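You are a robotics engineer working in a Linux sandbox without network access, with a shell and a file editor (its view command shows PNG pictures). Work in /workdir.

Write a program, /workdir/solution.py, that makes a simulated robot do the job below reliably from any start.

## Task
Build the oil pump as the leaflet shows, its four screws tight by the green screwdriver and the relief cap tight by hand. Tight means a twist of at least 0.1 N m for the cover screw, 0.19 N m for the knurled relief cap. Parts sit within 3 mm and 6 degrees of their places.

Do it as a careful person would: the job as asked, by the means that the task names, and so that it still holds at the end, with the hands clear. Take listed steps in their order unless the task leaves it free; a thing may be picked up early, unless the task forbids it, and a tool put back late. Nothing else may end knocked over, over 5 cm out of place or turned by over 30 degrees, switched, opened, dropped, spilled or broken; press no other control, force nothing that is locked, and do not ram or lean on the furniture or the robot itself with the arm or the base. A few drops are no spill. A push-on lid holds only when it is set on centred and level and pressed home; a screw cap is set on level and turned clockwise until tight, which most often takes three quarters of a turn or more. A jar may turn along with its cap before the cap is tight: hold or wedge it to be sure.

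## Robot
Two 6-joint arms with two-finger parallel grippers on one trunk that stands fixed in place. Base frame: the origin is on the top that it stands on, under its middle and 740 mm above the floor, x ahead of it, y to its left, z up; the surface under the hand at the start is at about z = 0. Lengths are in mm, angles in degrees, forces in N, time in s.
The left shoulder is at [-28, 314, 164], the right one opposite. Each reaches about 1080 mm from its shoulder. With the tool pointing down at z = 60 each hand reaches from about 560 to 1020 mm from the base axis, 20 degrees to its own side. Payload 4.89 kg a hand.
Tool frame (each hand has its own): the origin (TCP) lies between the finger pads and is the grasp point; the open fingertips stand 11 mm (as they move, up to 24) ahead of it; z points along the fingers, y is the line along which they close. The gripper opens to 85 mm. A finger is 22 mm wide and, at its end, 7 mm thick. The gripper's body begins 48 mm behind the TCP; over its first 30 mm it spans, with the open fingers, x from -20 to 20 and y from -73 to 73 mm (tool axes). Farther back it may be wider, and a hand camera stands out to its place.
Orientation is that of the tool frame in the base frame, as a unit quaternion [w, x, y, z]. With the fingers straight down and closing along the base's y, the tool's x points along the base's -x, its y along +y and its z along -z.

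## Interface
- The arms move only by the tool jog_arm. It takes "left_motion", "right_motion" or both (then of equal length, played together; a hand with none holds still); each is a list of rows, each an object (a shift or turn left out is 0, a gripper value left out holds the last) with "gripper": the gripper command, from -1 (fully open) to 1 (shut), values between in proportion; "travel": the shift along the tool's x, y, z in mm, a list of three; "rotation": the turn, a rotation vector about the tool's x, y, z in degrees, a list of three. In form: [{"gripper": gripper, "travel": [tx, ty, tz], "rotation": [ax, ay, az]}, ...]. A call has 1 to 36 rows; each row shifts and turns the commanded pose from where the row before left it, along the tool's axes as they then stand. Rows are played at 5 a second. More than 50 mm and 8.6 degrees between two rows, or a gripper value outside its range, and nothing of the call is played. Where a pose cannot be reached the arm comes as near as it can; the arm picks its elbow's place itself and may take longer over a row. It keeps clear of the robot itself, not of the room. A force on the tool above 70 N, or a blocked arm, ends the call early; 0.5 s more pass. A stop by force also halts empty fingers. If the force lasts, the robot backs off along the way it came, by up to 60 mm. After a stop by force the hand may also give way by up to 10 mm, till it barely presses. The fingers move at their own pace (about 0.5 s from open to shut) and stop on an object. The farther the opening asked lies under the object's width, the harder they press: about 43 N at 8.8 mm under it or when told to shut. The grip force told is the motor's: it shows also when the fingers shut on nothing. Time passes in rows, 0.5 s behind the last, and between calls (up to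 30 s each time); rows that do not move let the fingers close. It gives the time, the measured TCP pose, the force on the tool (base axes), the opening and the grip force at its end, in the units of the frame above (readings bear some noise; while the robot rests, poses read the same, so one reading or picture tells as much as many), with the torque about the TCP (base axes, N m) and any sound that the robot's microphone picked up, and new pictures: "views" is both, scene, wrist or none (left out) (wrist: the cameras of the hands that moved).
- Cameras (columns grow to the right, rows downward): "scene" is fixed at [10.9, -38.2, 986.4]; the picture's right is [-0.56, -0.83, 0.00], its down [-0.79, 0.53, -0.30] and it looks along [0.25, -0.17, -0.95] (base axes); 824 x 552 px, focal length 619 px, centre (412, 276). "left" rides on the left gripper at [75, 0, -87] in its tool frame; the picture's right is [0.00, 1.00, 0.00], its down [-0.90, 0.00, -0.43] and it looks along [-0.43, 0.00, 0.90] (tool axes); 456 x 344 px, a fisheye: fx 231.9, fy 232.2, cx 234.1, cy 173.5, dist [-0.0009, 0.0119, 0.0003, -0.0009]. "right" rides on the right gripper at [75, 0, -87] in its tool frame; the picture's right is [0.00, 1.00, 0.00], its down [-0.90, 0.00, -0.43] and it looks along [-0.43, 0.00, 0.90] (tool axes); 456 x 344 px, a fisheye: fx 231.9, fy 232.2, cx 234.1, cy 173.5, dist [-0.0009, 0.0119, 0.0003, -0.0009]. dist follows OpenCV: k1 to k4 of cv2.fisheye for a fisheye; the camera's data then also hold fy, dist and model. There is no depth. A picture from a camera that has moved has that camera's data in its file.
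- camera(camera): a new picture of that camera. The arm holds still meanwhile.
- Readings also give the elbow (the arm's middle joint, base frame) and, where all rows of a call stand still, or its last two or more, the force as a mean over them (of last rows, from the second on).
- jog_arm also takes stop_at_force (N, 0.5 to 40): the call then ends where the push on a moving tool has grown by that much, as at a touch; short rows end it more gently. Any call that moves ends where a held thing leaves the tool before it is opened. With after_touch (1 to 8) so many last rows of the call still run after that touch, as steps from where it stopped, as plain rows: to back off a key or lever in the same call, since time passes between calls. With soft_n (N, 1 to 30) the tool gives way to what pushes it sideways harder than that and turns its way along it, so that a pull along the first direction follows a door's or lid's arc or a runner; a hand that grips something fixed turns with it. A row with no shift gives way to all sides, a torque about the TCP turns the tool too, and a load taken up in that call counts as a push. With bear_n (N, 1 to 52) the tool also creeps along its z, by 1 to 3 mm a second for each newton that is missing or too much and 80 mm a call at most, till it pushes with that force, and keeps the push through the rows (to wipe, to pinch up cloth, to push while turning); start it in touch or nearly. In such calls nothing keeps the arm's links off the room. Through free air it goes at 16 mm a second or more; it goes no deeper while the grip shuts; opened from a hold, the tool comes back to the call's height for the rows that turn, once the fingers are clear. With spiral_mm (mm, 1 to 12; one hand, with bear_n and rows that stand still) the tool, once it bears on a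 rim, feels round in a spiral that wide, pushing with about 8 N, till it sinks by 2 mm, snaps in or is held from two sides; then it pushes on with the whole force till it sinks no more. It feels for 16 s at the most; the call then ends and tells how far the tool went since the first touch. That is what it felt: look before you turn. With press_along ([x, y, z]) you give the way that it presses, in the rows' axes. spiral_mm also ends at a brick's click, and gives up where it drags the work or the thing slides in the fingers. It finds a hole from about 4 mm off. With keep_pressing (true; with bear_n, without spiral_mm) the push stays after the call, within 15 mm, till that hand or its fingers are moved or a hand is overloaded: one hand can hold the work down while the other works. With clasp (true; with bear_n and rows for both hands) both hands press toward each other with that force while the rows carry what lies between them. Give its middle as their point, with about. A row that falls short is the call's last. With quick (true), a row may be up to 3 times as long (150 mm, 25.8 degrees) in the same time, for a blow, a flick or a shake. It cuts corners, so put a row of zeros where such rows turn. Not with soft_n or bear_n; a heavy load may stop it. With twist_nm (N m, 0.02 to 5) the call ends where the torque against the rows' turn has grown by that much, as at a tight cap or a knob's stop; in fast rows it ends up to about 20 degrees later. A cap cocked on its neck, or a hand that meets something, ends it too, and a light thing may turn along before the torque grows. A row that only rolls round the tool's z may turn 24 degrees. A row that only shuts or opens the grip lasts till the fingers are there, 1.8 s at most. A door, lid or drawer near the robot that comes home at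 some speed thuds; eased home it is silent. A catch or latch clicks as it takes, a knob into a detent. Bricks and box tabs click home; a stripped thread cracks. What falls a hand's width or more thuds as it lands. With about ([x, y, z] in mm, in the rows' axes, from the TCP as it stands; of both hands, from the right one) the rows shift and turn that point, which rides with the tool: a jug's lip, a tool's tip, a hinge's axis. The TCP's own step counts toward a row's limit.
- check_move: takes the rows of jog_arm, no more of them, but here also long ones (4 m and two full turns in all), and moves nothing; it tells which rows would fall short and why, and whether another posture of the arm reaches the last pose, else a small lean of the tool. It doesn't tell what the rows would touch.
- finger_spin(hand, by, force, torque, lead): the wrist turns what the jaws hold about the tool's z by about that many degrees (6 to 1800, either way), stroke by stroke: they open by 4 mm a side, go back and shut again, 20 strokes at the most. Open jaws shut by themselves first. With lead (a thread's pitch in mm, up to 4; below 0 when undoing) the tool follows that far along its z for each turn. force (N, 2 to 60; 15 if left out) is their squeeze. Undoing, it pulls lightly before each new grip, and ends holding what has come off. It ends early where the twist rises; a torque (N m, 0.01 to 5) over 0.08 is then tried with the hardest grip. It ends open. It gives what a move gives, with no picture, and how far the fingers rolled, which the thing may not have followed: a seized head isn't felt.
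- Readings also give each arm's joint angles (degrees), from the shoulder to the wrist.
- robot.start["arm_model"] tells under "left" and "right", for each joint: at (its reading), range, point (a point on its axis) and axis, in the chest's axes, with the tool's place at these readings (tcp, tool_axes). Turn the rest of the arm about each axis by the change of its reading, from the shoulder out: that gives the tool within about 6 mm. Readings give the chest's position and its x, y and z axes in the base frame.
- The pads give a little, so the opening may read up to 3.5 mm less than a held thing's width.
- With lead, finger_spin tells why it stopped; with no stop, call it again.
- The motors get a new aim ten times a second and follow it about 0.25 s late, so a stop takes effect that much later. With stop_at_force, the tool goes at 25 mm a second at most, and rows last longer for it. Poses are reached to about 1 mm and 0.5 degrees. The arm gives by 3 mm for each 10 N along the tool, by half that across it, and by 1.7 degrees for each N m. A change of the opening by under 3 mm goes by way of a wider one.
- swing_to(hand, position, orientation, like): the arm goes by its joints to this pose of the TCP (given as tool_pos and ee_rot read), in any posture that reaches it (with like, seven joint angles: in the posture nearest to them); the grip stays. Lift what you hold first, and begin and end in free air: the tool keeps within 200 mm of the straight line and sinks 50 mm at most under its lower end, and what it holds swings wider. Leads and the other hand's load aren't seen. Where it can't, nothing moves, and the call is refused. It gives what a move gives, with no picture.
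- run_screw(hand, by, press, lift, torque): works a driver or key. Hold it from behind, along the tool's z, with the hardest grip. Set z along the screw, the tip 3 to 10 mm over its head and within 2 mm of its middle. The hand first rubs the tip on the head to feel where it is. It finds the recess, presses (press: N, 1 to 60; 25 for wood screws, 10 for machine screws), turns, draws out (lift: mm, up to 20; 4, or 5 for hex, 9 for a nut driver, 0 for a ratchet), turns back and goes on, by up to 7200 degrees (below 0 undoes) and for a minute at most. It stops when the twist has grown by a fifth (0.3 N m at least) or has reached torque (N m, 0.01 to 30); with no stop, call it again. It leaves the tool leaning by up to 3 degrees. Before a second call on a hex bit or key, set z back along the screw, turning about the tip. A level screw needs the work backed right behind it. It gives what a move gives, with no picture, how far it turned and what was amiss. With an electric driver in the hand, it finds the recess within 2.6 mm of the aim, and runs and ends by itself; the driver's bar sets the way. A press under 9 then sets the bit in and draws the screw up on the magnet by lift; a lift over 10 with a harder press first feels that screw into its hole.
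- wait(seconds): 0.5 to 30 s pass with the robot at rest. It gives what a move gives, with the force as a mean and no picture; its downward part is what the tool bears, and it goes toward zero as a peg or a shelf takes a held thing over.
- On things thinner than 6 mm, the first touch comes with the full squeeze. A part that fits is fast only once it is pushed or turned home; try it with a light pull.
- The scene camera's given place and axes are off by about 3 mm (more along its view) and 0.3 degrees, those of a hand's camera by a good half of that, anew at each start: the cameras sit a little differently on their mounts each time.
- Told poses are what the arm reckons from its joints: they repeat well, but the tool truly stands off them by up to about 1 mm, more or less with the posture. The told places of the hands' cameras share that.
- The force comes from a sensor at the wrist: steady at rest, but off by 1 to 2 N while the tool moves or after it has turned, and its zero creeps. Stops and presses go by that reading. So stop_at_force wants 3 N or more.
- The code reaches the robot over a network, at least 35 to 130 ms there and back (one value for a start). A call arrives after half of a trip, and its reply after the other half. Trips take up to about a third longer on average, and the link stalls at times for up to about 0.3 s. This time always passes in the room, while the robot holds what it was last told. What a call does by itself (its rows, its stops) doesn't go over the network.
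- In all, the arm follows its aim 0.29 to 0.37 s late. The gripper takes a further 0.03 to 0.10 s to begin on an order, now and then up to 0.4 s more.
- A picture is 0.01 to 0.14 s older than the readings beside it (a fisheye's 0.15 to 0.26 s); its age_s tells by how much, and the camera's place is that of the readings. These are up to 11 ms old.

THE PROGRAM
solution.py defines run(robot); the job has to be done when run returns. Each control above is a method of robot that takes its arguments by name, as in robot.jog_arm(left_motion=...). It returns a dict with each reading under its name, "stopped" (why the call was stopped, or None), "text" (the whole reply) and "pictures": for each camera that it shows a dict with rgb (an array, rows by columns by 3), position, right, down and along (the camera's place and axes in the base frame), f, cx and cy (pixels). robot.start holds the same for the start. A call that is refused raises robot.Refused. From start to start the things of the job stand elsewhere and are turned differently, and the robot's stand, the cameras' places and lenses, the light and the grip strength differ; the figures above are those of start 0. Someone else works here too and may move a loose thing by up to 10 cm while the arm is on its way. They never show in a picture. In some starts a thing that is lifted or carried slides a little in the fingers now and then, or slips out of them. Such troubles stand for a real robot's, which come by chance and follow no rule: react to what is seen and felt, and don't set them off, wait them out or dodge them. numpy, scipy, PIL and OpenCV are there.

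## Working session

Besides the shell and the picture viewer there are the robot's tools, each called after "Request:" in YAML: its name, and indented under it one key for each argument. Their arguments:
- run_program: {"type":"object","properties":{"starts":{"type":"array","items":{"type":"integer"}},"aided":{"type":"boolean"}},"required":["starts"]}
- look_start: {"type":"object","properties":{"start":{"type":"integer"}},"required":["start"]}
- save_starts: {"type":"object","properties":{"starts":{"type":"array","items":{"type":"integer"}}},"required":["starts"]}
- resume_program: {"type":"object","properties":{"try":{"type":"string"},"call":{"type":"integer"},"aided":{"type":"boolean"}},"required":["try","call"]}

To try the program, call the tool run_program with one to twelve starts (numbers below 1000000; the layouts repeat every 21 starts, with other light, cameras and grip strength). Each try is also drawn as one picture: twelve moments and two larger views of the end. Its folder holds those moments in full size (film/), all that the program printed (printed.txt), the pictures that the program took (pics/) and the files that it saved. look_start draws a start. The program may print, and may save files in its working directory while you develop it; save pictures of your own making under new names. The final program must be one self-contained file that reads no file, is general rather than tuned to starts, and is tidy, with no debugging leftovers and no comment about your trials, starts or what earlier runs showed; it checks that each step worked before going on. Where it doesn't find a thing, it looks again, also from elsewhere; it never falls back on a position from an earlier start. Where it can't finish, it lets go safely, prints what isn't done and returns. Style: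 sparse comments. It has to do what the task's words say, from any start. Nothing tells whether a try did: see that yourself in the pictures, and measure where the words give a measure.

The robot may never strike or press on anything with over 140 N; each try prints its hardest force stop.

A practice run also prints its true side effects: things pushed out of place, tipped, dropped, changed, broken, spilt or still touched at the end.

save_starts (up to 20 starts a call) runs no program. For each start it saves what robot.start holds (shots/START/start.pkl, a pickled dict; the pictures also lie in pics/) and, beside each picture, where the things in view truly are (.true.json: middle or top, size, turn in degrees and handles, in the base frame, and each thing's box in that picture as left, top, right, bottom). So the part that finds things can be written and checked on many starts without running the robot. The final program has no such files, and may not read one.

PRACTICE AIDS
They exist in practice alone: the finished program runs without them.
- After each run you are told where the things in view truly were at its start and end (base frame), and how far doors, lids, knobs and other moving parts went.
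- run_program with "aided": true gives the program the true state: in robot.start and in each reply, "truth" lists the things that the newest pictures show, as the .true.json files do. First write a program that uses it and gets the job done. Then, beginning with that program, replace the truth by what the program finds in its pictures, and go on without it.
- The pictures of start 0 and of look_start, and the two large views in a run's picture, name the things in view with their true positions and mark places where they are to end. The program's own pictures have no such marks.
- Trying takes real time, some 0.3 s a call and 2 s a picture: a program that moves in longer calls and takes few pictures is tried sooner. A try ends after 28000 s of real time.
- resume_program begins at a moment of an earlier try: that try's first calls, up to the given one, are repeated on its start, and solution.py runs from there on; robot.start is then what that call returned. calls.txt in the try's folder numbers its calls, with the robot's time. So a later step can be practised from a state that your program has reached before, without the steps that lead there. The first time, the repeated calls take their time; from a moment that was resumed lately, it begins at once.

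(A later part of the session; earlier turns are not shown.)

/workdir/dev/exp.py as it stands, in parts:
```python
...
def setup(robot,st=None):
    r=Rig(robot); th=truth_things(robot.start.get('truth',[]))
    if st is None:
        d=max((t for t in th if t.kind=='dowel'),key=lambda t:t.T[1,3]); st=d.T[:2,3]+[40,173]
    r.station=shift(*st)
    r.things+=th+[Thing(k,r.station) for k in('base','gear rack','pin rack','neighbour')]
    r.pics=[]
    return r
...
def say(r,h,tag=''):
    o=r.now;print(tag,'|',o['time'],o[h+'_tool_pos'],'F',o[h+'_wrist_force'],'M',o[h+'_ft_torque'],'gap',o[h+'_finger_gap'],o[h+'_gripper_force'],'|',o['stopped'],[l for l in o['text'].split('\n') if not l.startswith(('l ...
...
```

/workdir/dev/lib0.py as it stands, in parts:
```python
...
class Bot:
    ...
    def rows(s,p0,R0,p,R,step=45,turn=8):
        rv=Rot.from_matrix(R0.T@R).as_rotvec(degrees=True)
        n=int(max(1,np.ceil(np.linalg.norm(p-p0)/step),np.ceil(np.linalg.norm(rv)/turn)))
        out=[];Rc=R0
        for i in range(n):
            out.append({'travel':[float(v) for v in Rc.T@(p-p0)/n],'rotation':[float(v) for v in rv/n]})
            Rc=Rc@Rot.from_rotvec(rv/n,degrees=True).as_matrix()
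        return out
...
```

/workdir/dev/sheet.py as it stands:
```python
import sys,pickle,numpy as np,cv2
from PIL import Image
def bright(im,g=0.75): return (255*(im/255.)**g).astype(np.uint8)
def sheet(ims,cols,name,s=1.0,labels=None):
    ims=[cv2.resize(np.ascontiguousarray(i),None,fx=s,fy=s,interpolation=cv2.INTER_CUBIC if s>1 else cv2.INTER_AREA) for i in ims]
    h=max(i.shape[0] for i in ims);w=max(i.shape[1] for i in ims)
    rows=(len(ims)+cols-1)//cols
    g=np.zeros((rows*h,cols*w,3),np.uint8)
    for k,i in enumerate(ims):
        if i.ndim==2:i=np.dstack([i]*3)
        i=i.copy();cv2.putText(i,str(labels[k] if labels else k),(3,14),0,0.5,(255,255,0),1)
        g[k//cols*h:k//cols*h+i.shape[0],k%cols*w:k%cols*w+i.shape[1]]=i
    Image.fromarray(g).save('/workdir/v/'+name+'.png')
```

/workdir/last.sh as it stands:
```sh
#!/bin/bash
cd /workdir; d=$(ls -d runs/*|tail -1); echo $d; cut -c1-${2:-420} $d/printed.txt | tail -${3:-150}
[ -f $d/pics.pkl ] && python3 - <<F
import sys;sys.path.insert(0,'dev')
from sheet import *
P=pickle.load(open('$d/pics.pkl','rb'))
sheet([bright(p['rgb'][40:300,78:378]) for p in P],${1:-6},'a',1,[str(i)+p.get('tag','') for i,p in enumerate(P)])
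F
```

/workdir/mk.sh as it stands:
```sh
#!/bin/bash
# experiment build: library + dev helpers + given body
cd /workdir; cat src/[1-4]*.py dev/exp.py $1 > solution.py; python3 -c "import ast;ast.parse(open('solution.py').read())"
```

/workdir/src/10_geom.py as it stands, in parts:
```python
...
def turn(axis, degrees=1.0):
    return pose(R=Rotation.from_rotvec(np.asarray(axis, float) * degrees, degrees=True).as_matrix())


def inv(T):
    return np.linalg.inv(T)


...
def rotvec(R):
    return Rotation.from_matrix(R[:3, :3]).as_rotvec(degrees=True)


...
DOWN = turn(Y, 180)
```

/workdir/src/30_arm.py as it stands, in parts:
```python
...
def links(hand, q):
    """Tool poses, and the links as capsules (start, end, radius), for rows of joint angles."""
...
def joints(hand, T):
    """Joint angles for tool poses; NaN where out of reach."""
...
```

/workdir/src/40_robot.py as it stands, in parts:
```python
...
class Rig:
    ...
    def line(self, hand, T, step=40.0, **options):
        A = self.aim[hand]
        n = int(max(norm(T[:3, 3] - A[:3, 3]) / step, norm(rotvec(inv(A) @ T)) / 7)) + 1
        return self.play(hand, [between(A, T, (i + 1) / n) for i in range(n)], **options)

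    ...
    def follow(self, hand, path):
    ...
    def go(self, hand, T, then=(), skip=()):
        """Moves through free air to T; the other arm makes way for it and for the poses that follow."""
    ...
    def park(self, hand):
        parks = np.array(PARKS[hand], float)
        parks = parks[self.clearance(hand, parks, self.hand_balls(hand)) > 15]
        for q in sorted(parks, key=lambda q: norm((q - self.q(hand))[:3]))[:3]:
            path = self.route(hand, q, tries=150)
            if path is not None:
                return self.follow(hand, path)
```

Request:
run_program:
  starts: [10]
  aided: true

```text
start 10: the program crashed; ended at 24 s after 19 calls; force stops 0; side effects: none; picture: runs/008_start10/film.png
truly, at the start (base frame, mm): dowel pin middle [260.0, -360.0, 25.0], turned -90.0 degrees; dowel pin middle [260.0, -398.0, 25.0], turned -90.0 degrees; gear housing middle [370.0, -274.0, 9.0], turned 90.0 degrees; long-shafted drive gear middle [418.0, 24.0, 34.0], turned 105.0 degrees; black idler gear middle [87.0, -66.0, 26.0], turned -148.0 degrees; pump cover middle [410.0, -121.0, 6.0], turned -57.0 degrees; bronze bush middle [312.0, 95.0, 10.0], turned -82.0 degrees; bronze bush middle [221.0, 88.0, 10.0], turned 29.0 degrees; relief piston middle [397.0, -403.0, 11.0], turned 113.0 degrees; relief spring middle [194.0, -269.0, 13.0], turned 164.0 degrees; cover screw middle [320.0, -360.0, 24.0], turned -90.0 degrees; cover screw middle [439.0, -317.0, 20.0], turned 53.0 degrees; cover screw middle [324.0, -530.0, 20.0], turned 120.0 degrees; cover screw middle [235.0, -540.0, 20.0], turned -64.0 degrees; knurled relief cap middle [449.0, -227.0, 19.0], turned 170.0 degrees; oil pump leaflet middle [625.0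, -203.0, 133.0], turned -90.0 degrees
truly, at the end (base frame, mm): dowel pin middle [260.0, -360.0, 25.0], turned -90.0 degrees; dowel pin middle [260.0, -398.0, 25.0], turned -90.0 degrees; gear housing middle [370.0, -274.0, 9.0], turned 90.0 degrees; long-shafted drive gear middle [418.0, 24.0, 34.0], turned 105.0 degrees; black idler gear middle [87.0, -66.0, 26.0], turned -148.0 degrees; pump cover middle [410.0, -121.0, 6.0], turned -57.0 degrees; bronze bush middle [312.0, 95.0, 10.0], turned -82.0 degrees; bronze bush middle [221.0, 88.0, 10.0], turned 29.0 degrees; relief piston middle [397.0, -403.0, 11.0], turned 113.0 degrees; relief spring middle [194.0, -269.0, 13.0], turned 164.0 degrees; cover screw middle [320.0, -360.0, 24.0], turned -90.0 degrees; cover screw middle [439.0, -317.0, 20.0], turned 53.0 degrees; cover screw middle [324.0, -530.0, 20.0], turned 120.0 degrees; cover screw middle [235.0, -540.0, 20.0], turned -64.0 degrees; knurled relief cap middle [449.0, -227.0, 19.0], turned 170.0 degrees; oil pump leaflet middle [625.0, -203.0, 133.0], turned -90.0 degrees
plan dowel 0 8.0 10.0 -150 -105
at | 5.4 [259.8, -359.8, 66.3] F [-0.2, 0.1, 0.6] M [0.0, -0.01, 0.01] gap 24.0 0.0 | None []
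shut | 6.9 [260.2, -360.1, 68.5] F [-0.2, 0.2, 6.6] M [-0.01, -0.01, 0.05] gap 0.0 25.2 | None []
up | 8.0 [259.4, -359.7, 76.0] F [-0.1, -0.1, 0.3] M [0.03, -0.01, 0.03] gap 0.0 27.7 | stopped in row 3 (right hand): the held thing left the tool; the commanded pose is now the measured one []
   truth [([260.0, -360.0, 25.0], -90.0, 0), ([260.0, -398.0, 25.0], -90.0, 0)]
above | 13.2 [299.6, -142.2, 94.5] F [-0.5, 0.0, 0.8] M [0.06, -0.05, 0.04] gap 0.0 27.0 | None []
     part at [ 299.7 -142.4   30.5]
   truth [([260.0, -360.0, 25.0], -90.0, 0), ([260.0, -398.0, 25.0], -90.0, 0)]
down | 16.1 [300.3, -141.6, 75.6] F [0.1, 0.2, 0.0] M [-0.04, -0.01, 0.0] gap 0.0 26.9 | None []
     part at [ 300.4 -141.8   11.6]
   truth [([260.0, -360.0, 25.0], -90.0, 0), ([260.0, -398.0, 25.0], -90.0, 0)]
bear | 19.0 [300.4, -141.6, 51.5] F [-5.3, -2.4, 21.4] M [-0.18, 0.13, -0.01] gap 0.0 27.1 | None []
     part at [ 300.4 -141.9  -12.5]
   truth [([260.0, -360.0, 25.0], -90.0, 0), ([260.0, -398.0, 25.0], -90.0, 0)]
   truth [([260.0, -360.0, 25.0], -90.0, 0), ([260.0, -398.0, 25.0], -90.0, 0)]
Traceback (most recent call last):
  File "solution.py", line 611, in run
    Q,held=take(r,h,d,goal)
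           ~~~~^^^^^^^^^^^^
  File "solution.py", line 585, in take
    P,Q,G,s=plan(r,h,th,goal,spare=spare,**k);w=GRIPS[th.kind][0]
            ~~~~^^^^^^^^^^^^^^^^^^^^^^^^^^^^^
  File "solution.py", line 583, in plan
    raise Setback('no plan %s %s %s'%(th.kind,a.max(),b.max()))
<run_path>.Setback: no plan dowel -99.0 10.04202281133188
```

```bash
cd /workdir; ./last.sh
```

```text
runs/008_start10
plan dowel 0 8.0 10.0 -150 -105
at | 5.4 [259.8, -359.8, 66.3] F [-0.2, 0.1, 0.6] M [0.0, -0.01, 0.01] gap 24.0 0.0 | None []
shut | 6.9 [260.2, -360.1, 68.5] F [-0.2, 0.2, 6.6] M [-0.01, -0.01, 0.05] gap 0.0 25.2 | None []
up | 8.0 [259.4, -359.7, 76.0] F [-0.1, -0.1, 0.3] M [0.03, -0.01, 0.03] gap 0.0 27.7 | stopped in row 3 (right hand): the held thing left the tool; the commanded pose is now the measured one []
   truth [([260.0, -360.0, 25.0], -90.0, 0), ([260.0, -398.0, 25.0], -90.0, 0)]
above | 13.2 [299.6, -142.2, 94.5] F [-0.5, 0.0, 0.8] M [0.06, -0.05, 0.04] gap 0.0 27.0 | None []
     part at [ 299.7 -142.4   30.5]
   truth [([260.0, -360.0, 25.0], -90.0, 0), ([260.0, -398.0, 25.0], -90.0, 0)]
down | 16.1 [300.3, -141.6, 75.6] F [0.1, 0.2, 0.0] M [-0.04, -0.01, 0.0] gap 0.0 26.9 | None []
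     part at [ 300.4 -141.8   11.6]
   truth [([260.0, -360.0, 25.0], -90.0, 0), ([260.0, -398.0, 25.0], -90.0, 0)]
bear | 19.0 [300.4, -141.6, 51.5] F [-5.3, -2.4, 21.4] M [-0.18, 0.13, -0.01] gap 0.0 27.1 | None []
     part at [ 300.4 -141.9  -12.5]
   truth [([260.0, -360.0, 25.0], -90.0, 0), ([260.0, -398.0, 25.0], -90.0, 0)]
   truth [([260.0, -360.0, 25.0], -90.0, 0), ([260.0, -398.0, 25.0], -90.0, 0)]
Traceback (most recent call last):
  File "solution.py", line 611, in run
    Q,held=take(r,h,d,goal)
           ~~~~^^^^^^^^^^^^
  File "solution.py", line 585, in take
    P,Q,G,s=plan(r,h,th,goal,spare=spare,**k);w=GRIPS[th.kind][0]
            ~~~~^^^^^^^^^^^^^^^^^^^^^^^^^^^^^
  File "solution.py", line 583, in plan
    raise Setback('no plan %s %s %s'%(th.kind,a.max(),b.max()))
<run_path>.Setback: no plan dowel -99.0 10.04202281133188
```

View /workdir/v/a.png

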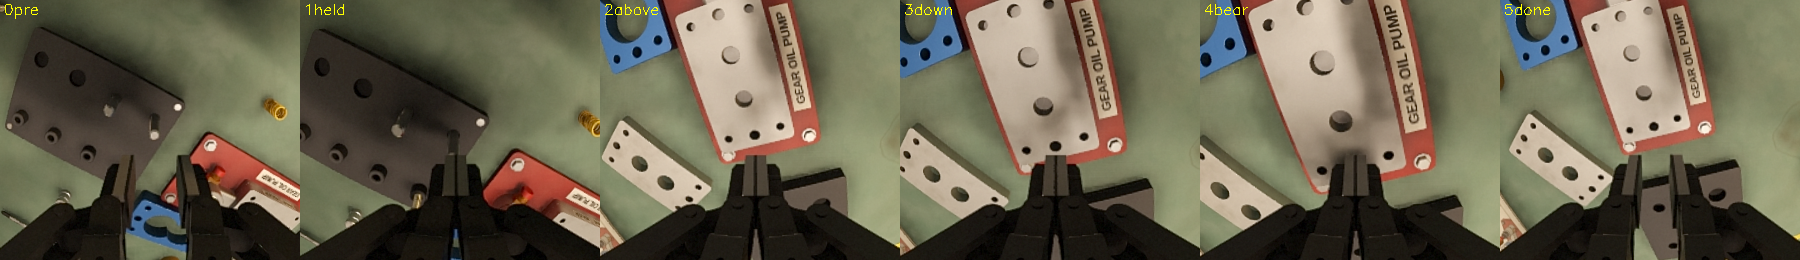

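```bash
cd /workdir; cat > /tmp/body.py <<'E'
def run(robot):
    import re
    r=setup(robot); h='right'
    def chk(q1,tag):
        q0=r.q(h); T=links(h,np.linspace(q0,q1,37))[0]; rows=[]
        for A,B in zip(T,T[1:]):
            s=inv(A)@B; rows.append({'travel':s[:3,3].tolist(),'rotation':rotvec(s).tolist()})
        t=robot.check_move(right_motion=rows)['text']; m=re.search(r'row (\d+)',t)
        print(tag,np.linspace(q0,q1,37)[int(m[1])].round(1) if m else '',t[:60],t[t.find('('):][:150])
    def goq(q): r.follow(h,[r.q(h),np.array(q,float)])
    r.park('left')
    goq([-40,-10,110,100,90,0])
    for j,v in((5,180),(5,-180),(4,178),(4,2),(3,-70),(3,280)):
        q=r.q(h);q[j]=v;chk(q,(j,v))
    goq([-40,-25,145,120,90,0])
    chk([-40,-30,166,136,90,0],'elbow')
    chk([-40,-10,166,230,90,0],'elbow2')
    chk([-40,-50,166,116,90,0],'elbow3')
    T=r.aim[h].copy();T[:3,:3]=(turn(Z,30)@DOWN)[:3,:3];T[:3,3]=[270,-460,130]
    r.go(h,T)
    for i in range(6):
        T[2,3]-=12; r.line(h,T,12); say(r,h); print(r.q(h),joints(h,T))
    T[2,3]=130; r.line(h,T)
    goq([-40,-10,110,100,90,0])
    chk([-40,40,0,40,90,0],'straight')
    chk([170,-10,60,50,90,0],'pan')
E
./mk.sh /tmp/body.py
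```

```text
(no output)
```

Request:
run_program:
  starts: [8]
  aided: true

```text
start 8: the program ran to its end; ended at 22 s after 23 calls; force stops 0; side effects: none; picture: runs/009_start8/film.png
truly, at the start (base frame, mm): dowel pin middle [260.0, -760.0, 25.0], turned -90.0 degrees; dowel pin middle [260.0, -798.0, 25.0], turned -90.0 degrees; gear housing middle [409.0, -406.0, 9.0], turned 177.0 degrees; long-shafted drive gear middle [524.0, -313.0, 34.0], turned -26.0 degrees; black idler gear middle [354.0, -661.0, 26.0], turned 152.0 degrees; pump cover middle [413.0, -544.0, 6.0], turned -100.0 degrees; bronze bush middle [446.0, -277.0, 10.0], turned -31.0 degrees; bronze bush middle [134.0, -633.0, 10.0], turned 148.0 degrees; relief piston middle [169.0, -824.0, 11.0], turned -102.0 degrees; relief spring middle [235.0, -608.0, 13.0], turned -122.0 degrees; cover screw middle [368.0, -732.0, 20.0], turned -47.0 degrees; cover screw middle [403.0, -787.0, 20.0], turned -46.0 degrees; cover screw middle [210.0, -772.0, 20.0], turned -78.0 degrees; knurled relief cap middle [456.0, -636.0, 19.0], turned 7.0 degrees; filter bowl middle [315.0, -62.0, 78.0], turned -90.0 degrees; new filter element middle [337.0, -198.0, 47.0], turned -90.0 degrees
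truly, at the end (base frame, mm): dowel pin middle [260.0, -760.0, 25.0], turned -90.0 degrees; dowel pin middle [260.0, -798.0, 25.0], turned -90.0 degrees; gear housing middle [409.0, -406.0, 9.0], turned 177.0 degrees; long-shafted drive gear middle [524.0, -313.0, 34.0], turned -26.0 degrees; black idler gear middle [354.0, -661.0, 26.0], turned 152.0 degrees; pump cover middle [413.0, -544.0, 6.0], turned -100.0 degrees; bronze bush middle [446.0, -277.0, 10.0], turned -31.0 degrees; bronze bush middle [134.0, -633.0, 10.0], turned 148.0 degrees; relief piston middle [169.0, -824.0, 11.0], turned -102.0 degrees; relief spring middle [235.0, -608.0, 13.0], turned -122.0 degrees; cover screw middle [368.0, -732.0, 20.0], turned -47.0 degrees; cover screw middle [403.0, -787.0, 20.0], turned -46.0 degrees; cover screw middle [210.0, -772.0, 20.0], turned -78.0 degrees; cover screw middle [359.0, -938.0, 20.0], turned 34.0 degrees; knurled relief cap middle [456.0, -636.0, 19.0], turned 7.0 degrees; oil pump leaflet middle [610.0, -631.0, 133.0], turned -85.0 degrees
0e-01] right hand would fall short: row 25, 26, 27, 28, 29, 30, 31, (row 25: the arm would meet the robot's body; short by 4.0 mm and 0.0 degrees; no clear posture reaches the last pose from here; it does with the tool
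elbow2 [-4.000e+01 -1.460e+01  1.596e+02  1.964e+02  9.000e+01 -1.000e-01] right hand would fall short: row 25, 26, 27, 28, 29, 30, 31, (row 25: the arm would meet the robot's body; short by 4.0 mm and 2.0 degrees; no clear posture reaches the last pose from here; it does with the tool
elbow3 [-4.000e+01 -3.900e+01  1.567e+02  1.178e+02  9.000e+01 -1.000e-01] right hand would fall short: row 20, 21, 22, 23, 24, 25, 26, (row 20: the arm would meet the robot's body; short by 4.0 mm and 0.0 degrees; no clear posture reaches the last pose from here; it does with the tool
 | 12.9 [270.0, -459.9, 118.8] F [-0.7, -0.8, 0.0] M [0.14, -0.11, 0.03] gap 85.0 0.0 | None ['head pan, tilt: [-42.3, 59.6]']
[-49.9 -48.  150.9 102.7  89.7 -80. ] [[-49.60060247 -47.8721812  150.99275245 103.12057125  90.
  -79.60060247]]
 | 14.0 [270.1, -460.0, 106.0] F [-0.1, -1.0, -0.1] M [0.2, -0.01, 0.03] gap 85.0 0.1 | None ['head pan, tilt: [-42.3, 59.6]']
[-49.2 -46.7 152.6 105.8  90.2 -79.3] [[-49.60060247 -47.02148903 152.654291   105.63280197  90.
  -79.60060247]]
 | 15.1 [270.1, -460.3, 94.1] F [0.3, -0.5, 0.0] M [0.1, 0.05, 0.04] gap 85.0 0.1 | None ['head pan, tilt: [-42.3, 59.6]']
[-49.3 -45.6 154.2 108.5  90.2 -79.3] [[-49.60060247 -45.96318319 154.30031206 108.33712887  90.
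  -79.60060247]]
 | 16.2 [270.1, -460.2, 82.0] F [-0.2, -0.7, 0.2] M [0.12, -0.02, 0.03] gap 85.0 0.1 | None ['head pan, tilt: [-42.3, 59.6]']
[-49.3 -44.3 155.8 111.5  90.2 -79.3] [[-49.60060247 -44.6606987  155.92937001 111.2686713   90.
  -79.60060247]]
 | 17.3 [270.3, -460.2, 70.3] F [-0.3, -1.1, -0.3] M [0.19, -0.05, 0.02] gap 85.0 0.0 | None ['head pan, tilt: [-42.3, 59.6]']
[-50.  -43.2 157.5 114.1  89.7 -80.1] [[-49.60060247 -43.06892562 157.53948079 114.47055517  90.
  -79.60060247]]
 | 18.4 [270.1, -460.0, 63.1] F [-0.5, -0.7, 0.0] M [0.13, -0.06, 0.05] gap 85.0 0.0 | None ['head pan, tilt: [-42.3, 59.6]']
[-50.  -42.1 158.5 116.3  89.7 -80. ] [[-49.60060247 -41.13195777 159.12793648 117.99597871  90.
  -79.60060247]]
straight  every row is in reach h
pan [ 82.5 -10.   80.8  70.8  90.    0.1] right hand would fall short: row 21, 22, 23, 24, 25, 26, 27, (row 21: the arm would meet the robot's body; short by 21.0 mm and 3.0 degrees; another posture of the arm reaches the last pose)
```

```bash
cd /workdir && ls && ls src dev && cat mk.sh last.sh && cat src/10_geom.py src/20_shapes.py
```

```text
dev
last.sh
mk.sh
pics
runs
shots
solution.py
src
start0
v
dev:
exp.py
fitself.py
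k0.py
lib0.py
sheet.py
vis0.py

src:
10_geom.py
20_shapes.py
30_arm.py
40_robot.py
45_grasp.py
#!/bin/bash
# experiment build: library + dev helpers + given body
cd /workdir; cat src/[1-4]*.py dev/exp.py $1 > solution.py; python3 -c "import ast;ast.parse(open('solution.py').read())"
#!/bin/bash
cd /workdir; d=$(ls -d runs/*|tail -1); echo $d; cut -c1-${2:-420} $d/printed.txt | tail -${3:-150}
[ -f $d/pics.pkl ] && python3 - <<F
import sys;sys.path.insert(0,'dev')
from sheet import *
P=pickle.load(open('$d/pics.pkl','rb'))
sheet([bright(p['rgb'][40:300,78:378]) for p in P],${1:-6},'a',1,[str(i)+p.get('tag','') for i,p in enumerate(P)])
F
"""Builds the gear oil pump of the leaflet with two arms, guided by the hand cameras and by touch."""
import itertools

import cv2
import numpy as np
from scipy import ndimage
from scipy.spatial.distance import cdist
from scipy.spatial.transform import Rotation

X, Y, Z = np.eye(3)
HANDS = ("right", "left")
OTHER = {"right": "left", "left": "right"}


class Setback(Exception):
    """A step did not work out; it may be tried again."""


# ---------------------------------------------------------------- poses

def pose(p=(0, 0, 0), R=np.eye(3)):
    T = np.eye(4)
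    T[:3, :3], T[:3, 3] = R, p
    return T


def shift(x=0.0, y=0.0, z=0.0):
    return pose((x, y, z))


def turn(axis, degrees=1.0):
    return pose(R=Rotation.from_rotvec(np.asarray(axis, float) * degrees, degrees=True).as_matrix())


def inv(T):
    return np.linalg.inv(T)


def carry(T, points):
    return np.asarray(points, float) @ T[:3, :3].T + T[:3, 3]


def rotvec(R):
    return Rotation.from_matrix(R[:3, :3]).as_rotvec(degrees=True)


def norm(v):
    return np.linalg.norm(v, axis=-1)


def unit(v):
    return v / np.maximum(norm(v), 1e-9)[..., None]


def dot(a, b):
    return (a * b).sum(-1)


def angle(a, b):
    return np.degrees(np.arccos(np.clip(dot(unit(a), unit(b)), -1, 1)))


def heading(v):
    return np.degrees(np.arctan2(v[1], v[0]))


def wrap(degrees, period=360.0):
    return (degrees + period / 2) % period - period / 2


def between(A, B, t):
    return pose(A[:3, 3] + t * (B[:3, 3] - A[:3, 3]), (A @ turn(rotvec(inv(A) @ B), t))[:3, :3])


def aligned(axis, p=(0, 0, 0)):
    """The pose at p whose z lies along axis, by the least turn."""
    about = np.cross(Z, axis)
    return pose(p) @ turn(unit(about) if norm(about) > 1e-6 else X, angle(Z, axis))


DOWN = turn(Y, 180)


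# ---------------------------------------------------------------- shapes

def rod(radius, z0, z1, x=0.0, y=0.0):
    return [x, y, (z0 + z1) / 2, radius, radius, (z1 - z0) / 2, radius]


def slab(half_x, half_y, z0, z1, x=0.0, y=0.0, corner=4.0):
    return [x, y, (z0 + z1) / 2, half_x, half_y, (z1 - z0) / 2, corner]


# Each part stands on its origin, the way up that it is built in.
SHAPES = {
    "dowel": [rod(4, 0, 41)],
    "housing": [slab(29, 54, 0, 18)],
    "drive": [rod(6, 0, 12), rod(19, 12, 30), rod(6, 30, 67)],
    "idler": [rod(6, 0, 12), rod(19, 12, 30), rod(6, 30, 51)],
    "cover": [slab(29, 54, 0, 12)],
    "bush": [rod(9, 0, 12), rod(13, 12, 20)],
    "screw": [rod(3, 0, 36), rod(5.5, 36, 40)],
    "piston": [rod(7, 0, 22)],
    "spring": [rod(6.5, 0, 26)],
    "cap": [rod(16, 0, 38)],
    "driver": [rod(3, 0, 100), rod(11, 100, 125), rod(15.5, 125, 204)],
    "base": [slab(29, 54, 6, 28), slab(50, 98, 0, 6, y=-23), slab(8, 14, 6, 22, y=-66, corner=0),
             rod(15, 6, 40, y=-92), rod(11, 40, 52, y=-92), slab(11, 6, 14, 28, -24, -92, 0)]
            + [rod(6, 6, 10, x, y) for x in (-42, 42) for y in (-113, 67)],
    "gear rack": [slab(57, 57, 0, 14, -10, 177)],
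    "pin rack": [slab(50, 76, 0, 14, -10, -230)] + [rod(6.5, 14, 22, 20, -173 - 38 * i) for i in range(4)],
    "neighbour": [slab(62, 32, 0, 16, 0, 390), rod(28, 16, 80, 37, 390), rod(14, 16, 55, -35, 390),
                  slab(70, 62, 0, 40, 5, 525), rod(40, 40, 132, 15, 525), slab(130, 300, 0, 90, 20, 900)],
    "trunk": [rod(52, 0, 90), slab(80, 28, 85, 112, -8), rod(17, 112, 900)],
}


class Thing:
    def __init__(self, kind, T):
        self.kind, self.T = kind, T
        self.solids = np.array(SHAPES[kind], float)
        self.low = (self.solids[:, :3] - self.solids[:, 3:6]).min(0)
        self.high = (self.solids[:, :3] + self.solids[:, 3:6]).max(0)
        self.length = self.high[2]
        self.built = False

    @property
    def middle(self):
        return carry(self.T, (self.low + self.high) / 2)

    @property
    def axis(self):
        return self.T[:3, 2]

    def distance(self, points):
        """Signed distance of points from the surface."""
        local = (points - self.T[:3, 3]) @ self.T[:3, :3]
        s = self.solids
        d = np.abs(local[..., None, :] - s[:, :3]) - s[:, 3:6]
        dx, dy = d[..., 0] + s[:, 6], d[..., 1] + s[:, 6]
        flat = np.hypot(np.maximum(dx, 0), np.maximum(dy, 0)) + np.minimum(np.maximum(dx, dy), 0) - s[:, 6]
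        up = d[..., 2]
        return (np.hypot(np.maximum(flat, 0), np.maximum(up, 0)) + np.minimum(np.maximum(flat, up), 0)).min(-1)

    def skin(self, step=8.0):
        """Points on the side walls, in the thing's own frame."""
        rings = []
        for s in self.solids:
            outline = rim(s, step)[0]
            for z in np.linspace(-s[5], s[5], int(2 * s[5] / step) + 2):
                rings.append(outline + (s[2] + z) * Z)
        return np.vstack(rings)


def rim(solid, step):
    """Points and outward normals round a solid's cross-section, at height 0."""
    x, y, _, hx, hy, _, r = solid
    points, normals = [], []
    corners = np.array([[1, 1, 0], [-1, 1, 0], [-1, -1, 0], [1, -1, 0]]) * [hx - r, hy - r, 0]
    for i in range(4):
        n = max(int(r * np.pi / 2 / step + 0.5), 1 if hx > r else 3)
        for a in (i + (np.arange(n) + 0.5) / n) * np.pi / 2:
            normals.append([np.cos(a), np.sin(a), 0])
            points.append(corners[i] + r * np.array(normals[-1]))
        side = corners[(i + 1) % 4] - corners[i]
        n = int(norm(side) / step + 0.5)
        for t in (np.arange(n) + 0.5) / max(n, 1):
            normals.append(np.cross(unit(side), Z))
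            points.append(corners[i] + t * side + r * normals[-1])
    return np.array(points) + [x, y, 0], np.array(normals)
```

```bash
cd /workdir && cat src/30_arm.py src/40_robot.py
```

```text
# ---------------------------------------------------------------- arms

MIRROR = {"right": np.array([1.0, 1, 1]), "left": np.array([1.0, -1, 1])}
SHOULDER = np.array([60.0, -420, 163.9])
UPPER, FORE, SIDE, WRIST, TOOL = 425.0, 392.0, 134.0, 100.0, 242.0
JOINT_LOW = np.array([-165.0, -92, 12, -62, 15, -171])
JOINT_HIGH = np.array([165.0, 108, 161, 269, 165, 171])
CAMERA = np.array([75.0, 0, -87])
GAZE = unit(np.array([-0.43, 0, 0.903]))


def links(hand, q):
    """Tool poses, and the links as capsules (start, end, radius), for rows of joint angles."""
    q = np.radians(np.atleast_2d(q))
    ahead = np.stack([np.cos(q[:, 0]), np.sin(q[:, 0]), 0 * q[:, 0]], -1)
    side = np.cross(Z, ahead)
    lift, bend, pitch, swing, roll = (q[:, i, None] for i in range(1, 6))
    upper = np.sin(lift) * ahead + np.cos(lift) * Z
    fore = np.sin(lift + bend) * ahead + np.cos(lift + bend) * Z
    out = np.cos(lift + bend - pitch) * ahead - np.sin(lift + bend - pitch) * Z
    z = np.sin(swing) * np.cross(side, out) + np.cos(swing) * side
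    x = -out * np.cos(roll) - np.cross(z, out) * np.sin(roll)
    S = SHOULDER + 0 * ahead
    E = S + UPPER * upper
    V = E + FORE * fore
    W = V + SIDE * side + WRIST * out
    m = MIRROR[hand]
    capsules = [(S - 164 * Z, S - 100 * Z, 76), (S - 100 * Z, S + 20 * Z, 60),
                (S + 38 * side, S + 158 * side, 60), (S + 138 * side, E + 138 * side, 50),
                (E + 27 * side, E + 147 * side, 58), (E + 7 * side, V + 7 * side, 40),
                (V - 13 * side, V + 127 * side, 41), (W - 110 * out, W + 10 * out, 41),
                (W - 20 * z, W + 90 * z, 40)]
    T = np.tile(np.eye(4), (len(q), 1, 1))
    T[:, :3] = np.stack([x * m, np.cross(z * m, x * m), z * m, (W + TOOL * z) * m], -1)
    return T, [(a * m, b * m, r) for a, b, r in capsules]


def joints(hand, T):
    """Joint angles for tool poses; NaN where out of reach."""
    T = np.reshape(T, (-1, 4, 4))
    x, z, p = (T[:, :3, i] * MIRROR[hand] for i in (0, 2, 3))
    W = p - TOOL * z - SHOULDER
    radius = np.hypot(W[:, 0], W[:, 1])
    with np.errstate(invalid="ignore"):
        pan = np.arctan2(W[:, 1], W[:, 0]) - np.arcsin(SIDE / np.where(radius > 150, radius, np.nan))
        ahead = np.stack([np.cos(pan), np.sin(pan), 0 * pan], -1)
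        side = np.cross(Z, ahead)
        out = unit(np.cross(z, side))
        u, v = dot(W - WRIST * out, ahead), (W - WRIST * out)[:, 2]
        bend = np.arccos((u * u + v * v - UPPER ** 2 - FORE ** 2) / (2 * UPPER * FORE))
        lift = np.arctan2(u, v) - np.arctan2(FORE * np.sin(bend), UPPER + FORE * np.cos(bend))
        pitch = lift + bend - np.arctan2(-out[:, 2], dot(out, ahead))
        roll = np.arctan2(-dot(x, np.cross(z, out)), -dot(x, out))
        q = np.degrees(np.stack([pan, lift, bend, pitch, np.arccos(dot(z, side)), roll], -1))
        middle = (JOINT_LOW + JOINT_HIGH) / 2
        q = wrap(q - middle) + middle
        q[~((q >= JOINT_LOW) & (q <= JOINT_HIGH)).all(1)] = np.nan
    return q


def fingertip(gap):
    """How far the fingertips stand ahead of the TCP."""
    return np.sqrt(57.15 ** 2 - (gap / 2 - 5.4) ** 2) - 32.5


def gripper_balls(gap):
    """The gripper as rows of x, y, z, radius and wanted margin, in the tool frame."""
    tip, y = fingertip(gap), gap / 2
    finger = [(x, y + 3.7, tip - z, 3.7, 0) for x in (-7.3, 0, 7.3) for z in (3.7, 10, 17.5, 25, 33)]
    finger += [(x, y + t, tip - 0.5, 0.3, 0) for x in (-10.3, 10.3) for t in (0.5, 7)]
    finger += [(x, y + 9.5, tip - z, 4, 0) for x in (-4, 4) for z in (11, 18, 25, 33)]
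    knuckle = np.array([58 + gap * 0.1, -66 - gap * 0.27])
    heel, inner = np.array([y + 26, tip - 50]), np.array([y + 8, tip - 45])
    for x in (-9, 9):
        finger += [(x, *p, 8, 1) for p in np.linspace(heel, knuckle, 5)]
        finger += [(x, *(heel + inner) / 2, 8, 1)]
        finger += [(x * 1.3, *p, 8, 1) for p in np.linspace(inner, (13, -81), 5)[:4]]
    body = [(0, s, -68, 21, 2) for s in (-14, 14)] + [(0, s, -86, 22, 2) for s in (-24, 24)]
    body += [(0, 0, z, 40, 3) for z in (-118, -140)]
    body += [(-40, s, z, 16, 3) for s in (-10, 10) for z in (-93, -110, -127)]
    body += [(83, 0, -100, 26, 3), (52, 0, -117, 14, 3)]
    finger = np.array(finger)
    return np.vstack([finger, finger * [1, -1, 1, 1, 1], body])


def link_balls(capsules):
    counts = (0, 0, 3, 9, 3, 11, 4, 4, 4)
    centres = [a + t * (b - a) for (a, b, _), n in zip(capsules, counts) for t in np.linspace(0, 1, n)]
    radii = [r for (_, _, r), n in zip(capsules, counts) for _ in range(n)]
    return np.stack(centres, 1), np.array(radii, float)


def capsule_distance(points, capsules):
    nearest = np.inf
    for a, b, r in capsules:
        a, ab = a[:, None], (b - a)[:, None]
        t = np.clip(dot(points - a, ab) / dot(ab, ab), 0, 1)
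        nearest = np.minimum(nearest, norm(points - a - t[..., None] * ab) - r)
    return nearest


# ---------------------------------------------------------------- moving

STAGE_WALL, STAGE_BACK, STAGE_LEAFLET = -391.0, 450.0, 218.0
PARKS = {
    "left": [(-10, -15, 105, 90, 90, 0), (-50, -15, 105, 90, 90, 0), (-10, -25, 75, 50, 90, 0)],
    "right": [(pan, lift, bend, lift + bend, 90, 0) for lift, bend in ((-22, 95), (-20, 55), (0, 35))
              for pan in range(-150, 151, 15)],
}


class Rig:
    """The robot in its room: what stands where, and collision-free motion."""

    def __init__(self, robot):
        self.robot = robot
        self.read(robot.start)
        self.aim = {h: self.tool(h) for h in HANDS}
        self.opening = dict.fromkeys(HANDS, 85.0)
        self.load = dict.fromkeys(HANDS)
        self.things = [Thing("trunk", pose())]
        self.station = None
        self.random = np.random.default_rng(0)

    def read(self, reply):
        self.now = reply
        return reply

    def tool(self, hand):
        w, x, y, z = self.now[hand + "_ee_rot"]
        return pose(self.now[hand + "_tool_pos"], Rotation.from_quat([x, y, z, w]).as_matrix())

    def q(self, hand):
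        return np.delete(np.array(self.now[hand + "_joint angles"], float), 2)

    def gap(self, hand):
        return self.now[hand + "_finger_gap"]

    def force(self, hand):
        return np.array(self.now[hand + "_wrist_force"], float)

    def torque(self, hand):
        return np.array(self.now[hand + "_ft_torque"], float)

    def unloaded(self, hand):
        """Where the tool would stand without the arm's give."""
        T, force = self.tool(hand), self.force(hand)
        return T @ pose(-(force @ T[:3, :3]) * [0.15, 0.15, 0.3] * (norm(force) > 4))

    def hand_balls(self, hand, gap=None, load=True):
        """The gripper and its load; load is a (thing, pose in the tool) pair, or True for the present one."""
        balls = gripper_balls(self.gap(hand) if gap is None else gap)
        load = self.load[hand] if load is True else load
        if load:
            skin = carry(load[1], load[0].skin(10))
            balls = np.vstack([balls, np.c_[skin, np.zeros((len(skin), 2))]])
        return balls

    def room_distance(self, points, skip=(), reach=110.0):
        p = carry(inv(self.station), points)
        leaflet = np.maximum((STAGE_LEAFLET - p[..., 0]) * 0.892 + p[..., 2] * 0.452, p[..., 2] - 270)
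        d = np.minimum(np.minimum(p[..., 2], leaflet), np.minimum(p[..., 1] - STAGE_WALL, STAGE_BACK - p[..., 0]))
        held = [load[0] for load in self.load.values() if load]
        for thing in self.things:
            if thing not in skip and thing not in held:
                local = carry(inv(thing.T), points)
                near = ((local > thing.low - reach) & (local < thing.high + reach)).all(-1)
                d[near] = np.minimum(d[near], thing.distance(points[near]))
        return d

    def clearance(self, hand, q, balls, skip=(), other="now"):
        """Spare room (mm) per posture. other: the other arm's joints, "now", or None for its foot alone."""
        q = np.atleast_2d(q)
        spare = np.full(len(q), -99.0)
        valid = np.flatnonzero(np.isfinite(q).all(1))
        for part in np.array_split(valid, len(valid) // 300 + 1) if len(valid) else ():
            T, capsules = links(hand, q[part])
            grip = balls[:, :3] @ T[:, :3, :3].transpose(0, 2, 1) + T[:, None, :3, 3]
            arm, radii = link_balls(capsules)
            worst = [(self.room_distance(grip, skip, 65) - balls[:, 3] - balls[:, 4]).min(1),
                     (self.room_distance(arm, skip, 90) - radii - 4).min(1),
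                     (capsule_distance(grip, capsules[:4] + capsules[5:6]) - balls[:, 3] - 9).min(1),
                     (capsule_distance(arm[:, -12:], capsules[:4]) - radii[-12:] - 9).min(1)]
            points = np.concatenate([grip, arm], 1)
            sizes = np.r_[balls[:, 3], radii]
            mate = OTHER[hand]
            mate_T, mate_links = links(mate, self.q(mate) if other is None or isinstance(other, str) else other)
            if other is None:
                mate_links = mate_links[:2]
            else:
                held = self.hand_balls(mate)
                spots = carry(mate_T[0], held[:, :3])
                for row, index in [np.nonzero(norm(points - mate_T[0, :3, 3]) < 280)]:
                    if len(row):
                        d = np.full(points.shape[:2], 99.0)
                        d[row, index] = (cdist(points[row, index], spots) - held[:, 3]).min(1) - sizes[index]
                        worst.append(d.min(1) - 9)
            worst.append((capsule_distance(points, mate_links) - sizes - 10).min(1))
            spare[part] = np.min(worst, 0)
        return spare

    def route(self, hand, goal, margin=14.0, tries=400):
        """Joint-space waypoints to goal, or None."""
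        start, balls = self.q(hand), self.hand_balls(hand)
        ends = links(hand, [start, goal])[0][:, :3, 3]
        ends_spare = self.clearance(hand, [start, goal], balls)

        def free(a, b):
            q = np.linspace(a, b, int(np.abs((b - a) * [1, 1, 1, 0.6, 0.6, 0.4]).max() / 1.2) + 2)
            away = norm(links(hand, q)[0][:, None, :3, 3] - ends)
            need = np.minimum(margin, (np.minimum(ends_spare, margin) - 1.5 + 0.06 * away).min(1))
            return all((self.clearance(hand, q[k], balls) >= need[k]).all()
                       for k in (slice(None, None, 7), slice(None)))

        if free(start, goal):
            return [start, goal]
        trees = [[(start, None)], [(goal, None)]]
        for attempt in range(tries):
            side = attempt % 2
            spread = min(0.25 + attempt / 60, 2.0)
            mix = self.random.random()
            q = start + mix * (goal - start) + spread * self.random.normal(0, [25, 14, 18, 22, 14, 40])
            if attempt < 12:
                base = links(hand, (start, goal)[side])[0][0]
                q = joints(hand, shift(z=45 * (attempt // 2 + 1)) @ base)[0]
            q = np.clip(q, JOINT_LOW, JOINT_HIGH)
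            if self.clearance(hand, q, balls)[0] < min(margin, ends_spare.min() + 3):
                continue
            joined = []
            for tree in trees:
                near = sorted(tree, key=lambda node: norm((node[0] - q) * [1, 1, 1, 0.5, 0.5, 0.3]))[:2]
                parent = next((node for node in near if free(node[0], q)), None)
                if parent:
                    tree.append((q, parent))
                    joined.append(tree[-1])
            if len(joined) == 2:
                halves = []
                for node in joined:
                    halves.append([])
                    while node:
                        halves[-1].append(node[0])
                        node = node[1]
                path = halves[0][::-1] + halves[1][1:]
                short = [path[0]]
                while len(path) > 1:
                    k = next(k for k in range(len(path) - 1, 0, -1) if k == 1 or free(path[0], path[k]))
                    path = path[k:]
                    short.append(path[0])
                return short
        return None

    def play(self, hand, poses, opening=None, **options):
        """Runs through tool poses, a row each."""
        if opening is not None:
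            self.opening[hand] = float(np.clip(opening, 0, 85))
        rows, at = [], self.aim[hand]
        for T in poses:
            step, at = inv(at) @ T, T
            rows.append({"gripper": 1 - self.opening[hand] / 42.5,
                         "travel": step[:3, 3].tolist(), "rotation": rotvec(step).tolist()})
        for i in range(0, len(rows), 36):
            reply = self.read(self.robot.jog_arm(**{hand + "_motion": rows[i:i + 36]}, **options))
            if reply["stopped"]:
                break
        unloaded = self.unloaded(hand)
        if reply["stopped"] or "bear_n" in options or "soft_n" in options or norm((at - unloaded)[:3, 3]) > 3:
            at = unloaded
        elif norm(self.force(hand)) < 4:
            at = between(at, unloaded, 0.25)
        self.aim[hand] = at
        return reply

    def line(self, hand, T, step=40.0, **options):
        A = self.aim[hand]
        n = int(max(norm(T[:3, 3] - A[:3, 3]) / step, norm(rotvec(inv(A) @ T)) / 7)) + 1
        return self.play(hand, [between(A, T, (i + 1) / n) for i in range(n)], **options)

    def set_opening(self, hand, opening):
        return self.play(hand, [self.aim[hand]] * 2, opening)

    def follow(self, hand, path):
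        for a, b in zip(path, path[1:]):
            T = links(hand, np.linspace(a, b, 101))[0]
            turns = Rotation.from_matrix(T[:-1, :3, :3].transpose(0, 2, 1) @ T[1:, :3, :3]).magnitude()
            effort = np.maximum(norm(np.diff(T[:, :3, 3], axis=0)) / 36, np.degrees(turns) / 7.2)
            total = np.r_[0, np.cumsum(effort)]
            marks = np.interp(np.linspace(0, total[-1], int(total[-1]) + 2)[1:], total, np.linspace(0, 1, 101))
            reply = self.play(hand, links(hand, a + marks[:, None] * (b - a))[0])
            if reply["stopped"]:
                raise Setback("stopped on the way: " + reply["stopped"])
            if norm(self.tool(hand)[:3, 3] - T[-1, :3, 3]) > 8:
                raise Setback("the arm fell short")

    def park_for(self, hand, postures, balls, skip=()):
        """Postures of the other arm that leave room for these postures of hand, the nearest first."""
        mate = OTHER[hand]
        parks = np.array(PARKS[mate], float)
        parks = parks[self.clearance(mate, parks, self.hand_balls(mate), other=None) > 15]
        alone = np.minimum(self.clearance(hand, postures, balls, skip, None), 25) - 0.5
        for park in [self.q(mate)] + sorted(parks, key=lambda q: norm((q - self.q(mate))[:3])):
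            if (self.clearance(hand, postures, balls, skip, park) >= alone).all():
                yield park

    def go(self, hand, T, then=(), skip=()):
        """Moves through free air to T; the other arm makes way for it and for the poses that follow."""
        postures = joints(hand, np.array([T, *then]))
        if not np.isfinite(postures).all():
            raise Setback("out of reach")
        mate = OTHER[hand]
        for park in itertools.islice(self.park_for(hand, postures, self.hand_balls(hand), skip), 4):
            if norm(park - self.q(mate)) > 1:
                path = self.route(mate, park, tries=120)
                if path is None:
                    self.park(hand)
                    path = self.route(mate, park)
                if path is None:
                    continue
                self.follow(mate, path)
            path = self.route(hand, postures[0], tries=250)
            if path is not None:
                return self.follow(hand, path)
        raise Setback("no free way")

    def park(self, hand):
        parks = np.array(PARKS[hand], float)
        parks = parks[self.clearance(hand, parks, self.hand_balls(hand)) > 15]
        for q in sorted(parks, key=lambda q: norm((q - self.q(hand))[:3]))[:3]:
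            path = self.route(hand, q, tries=150)
            if path is not None:
                return self.follow(hand, path)
```

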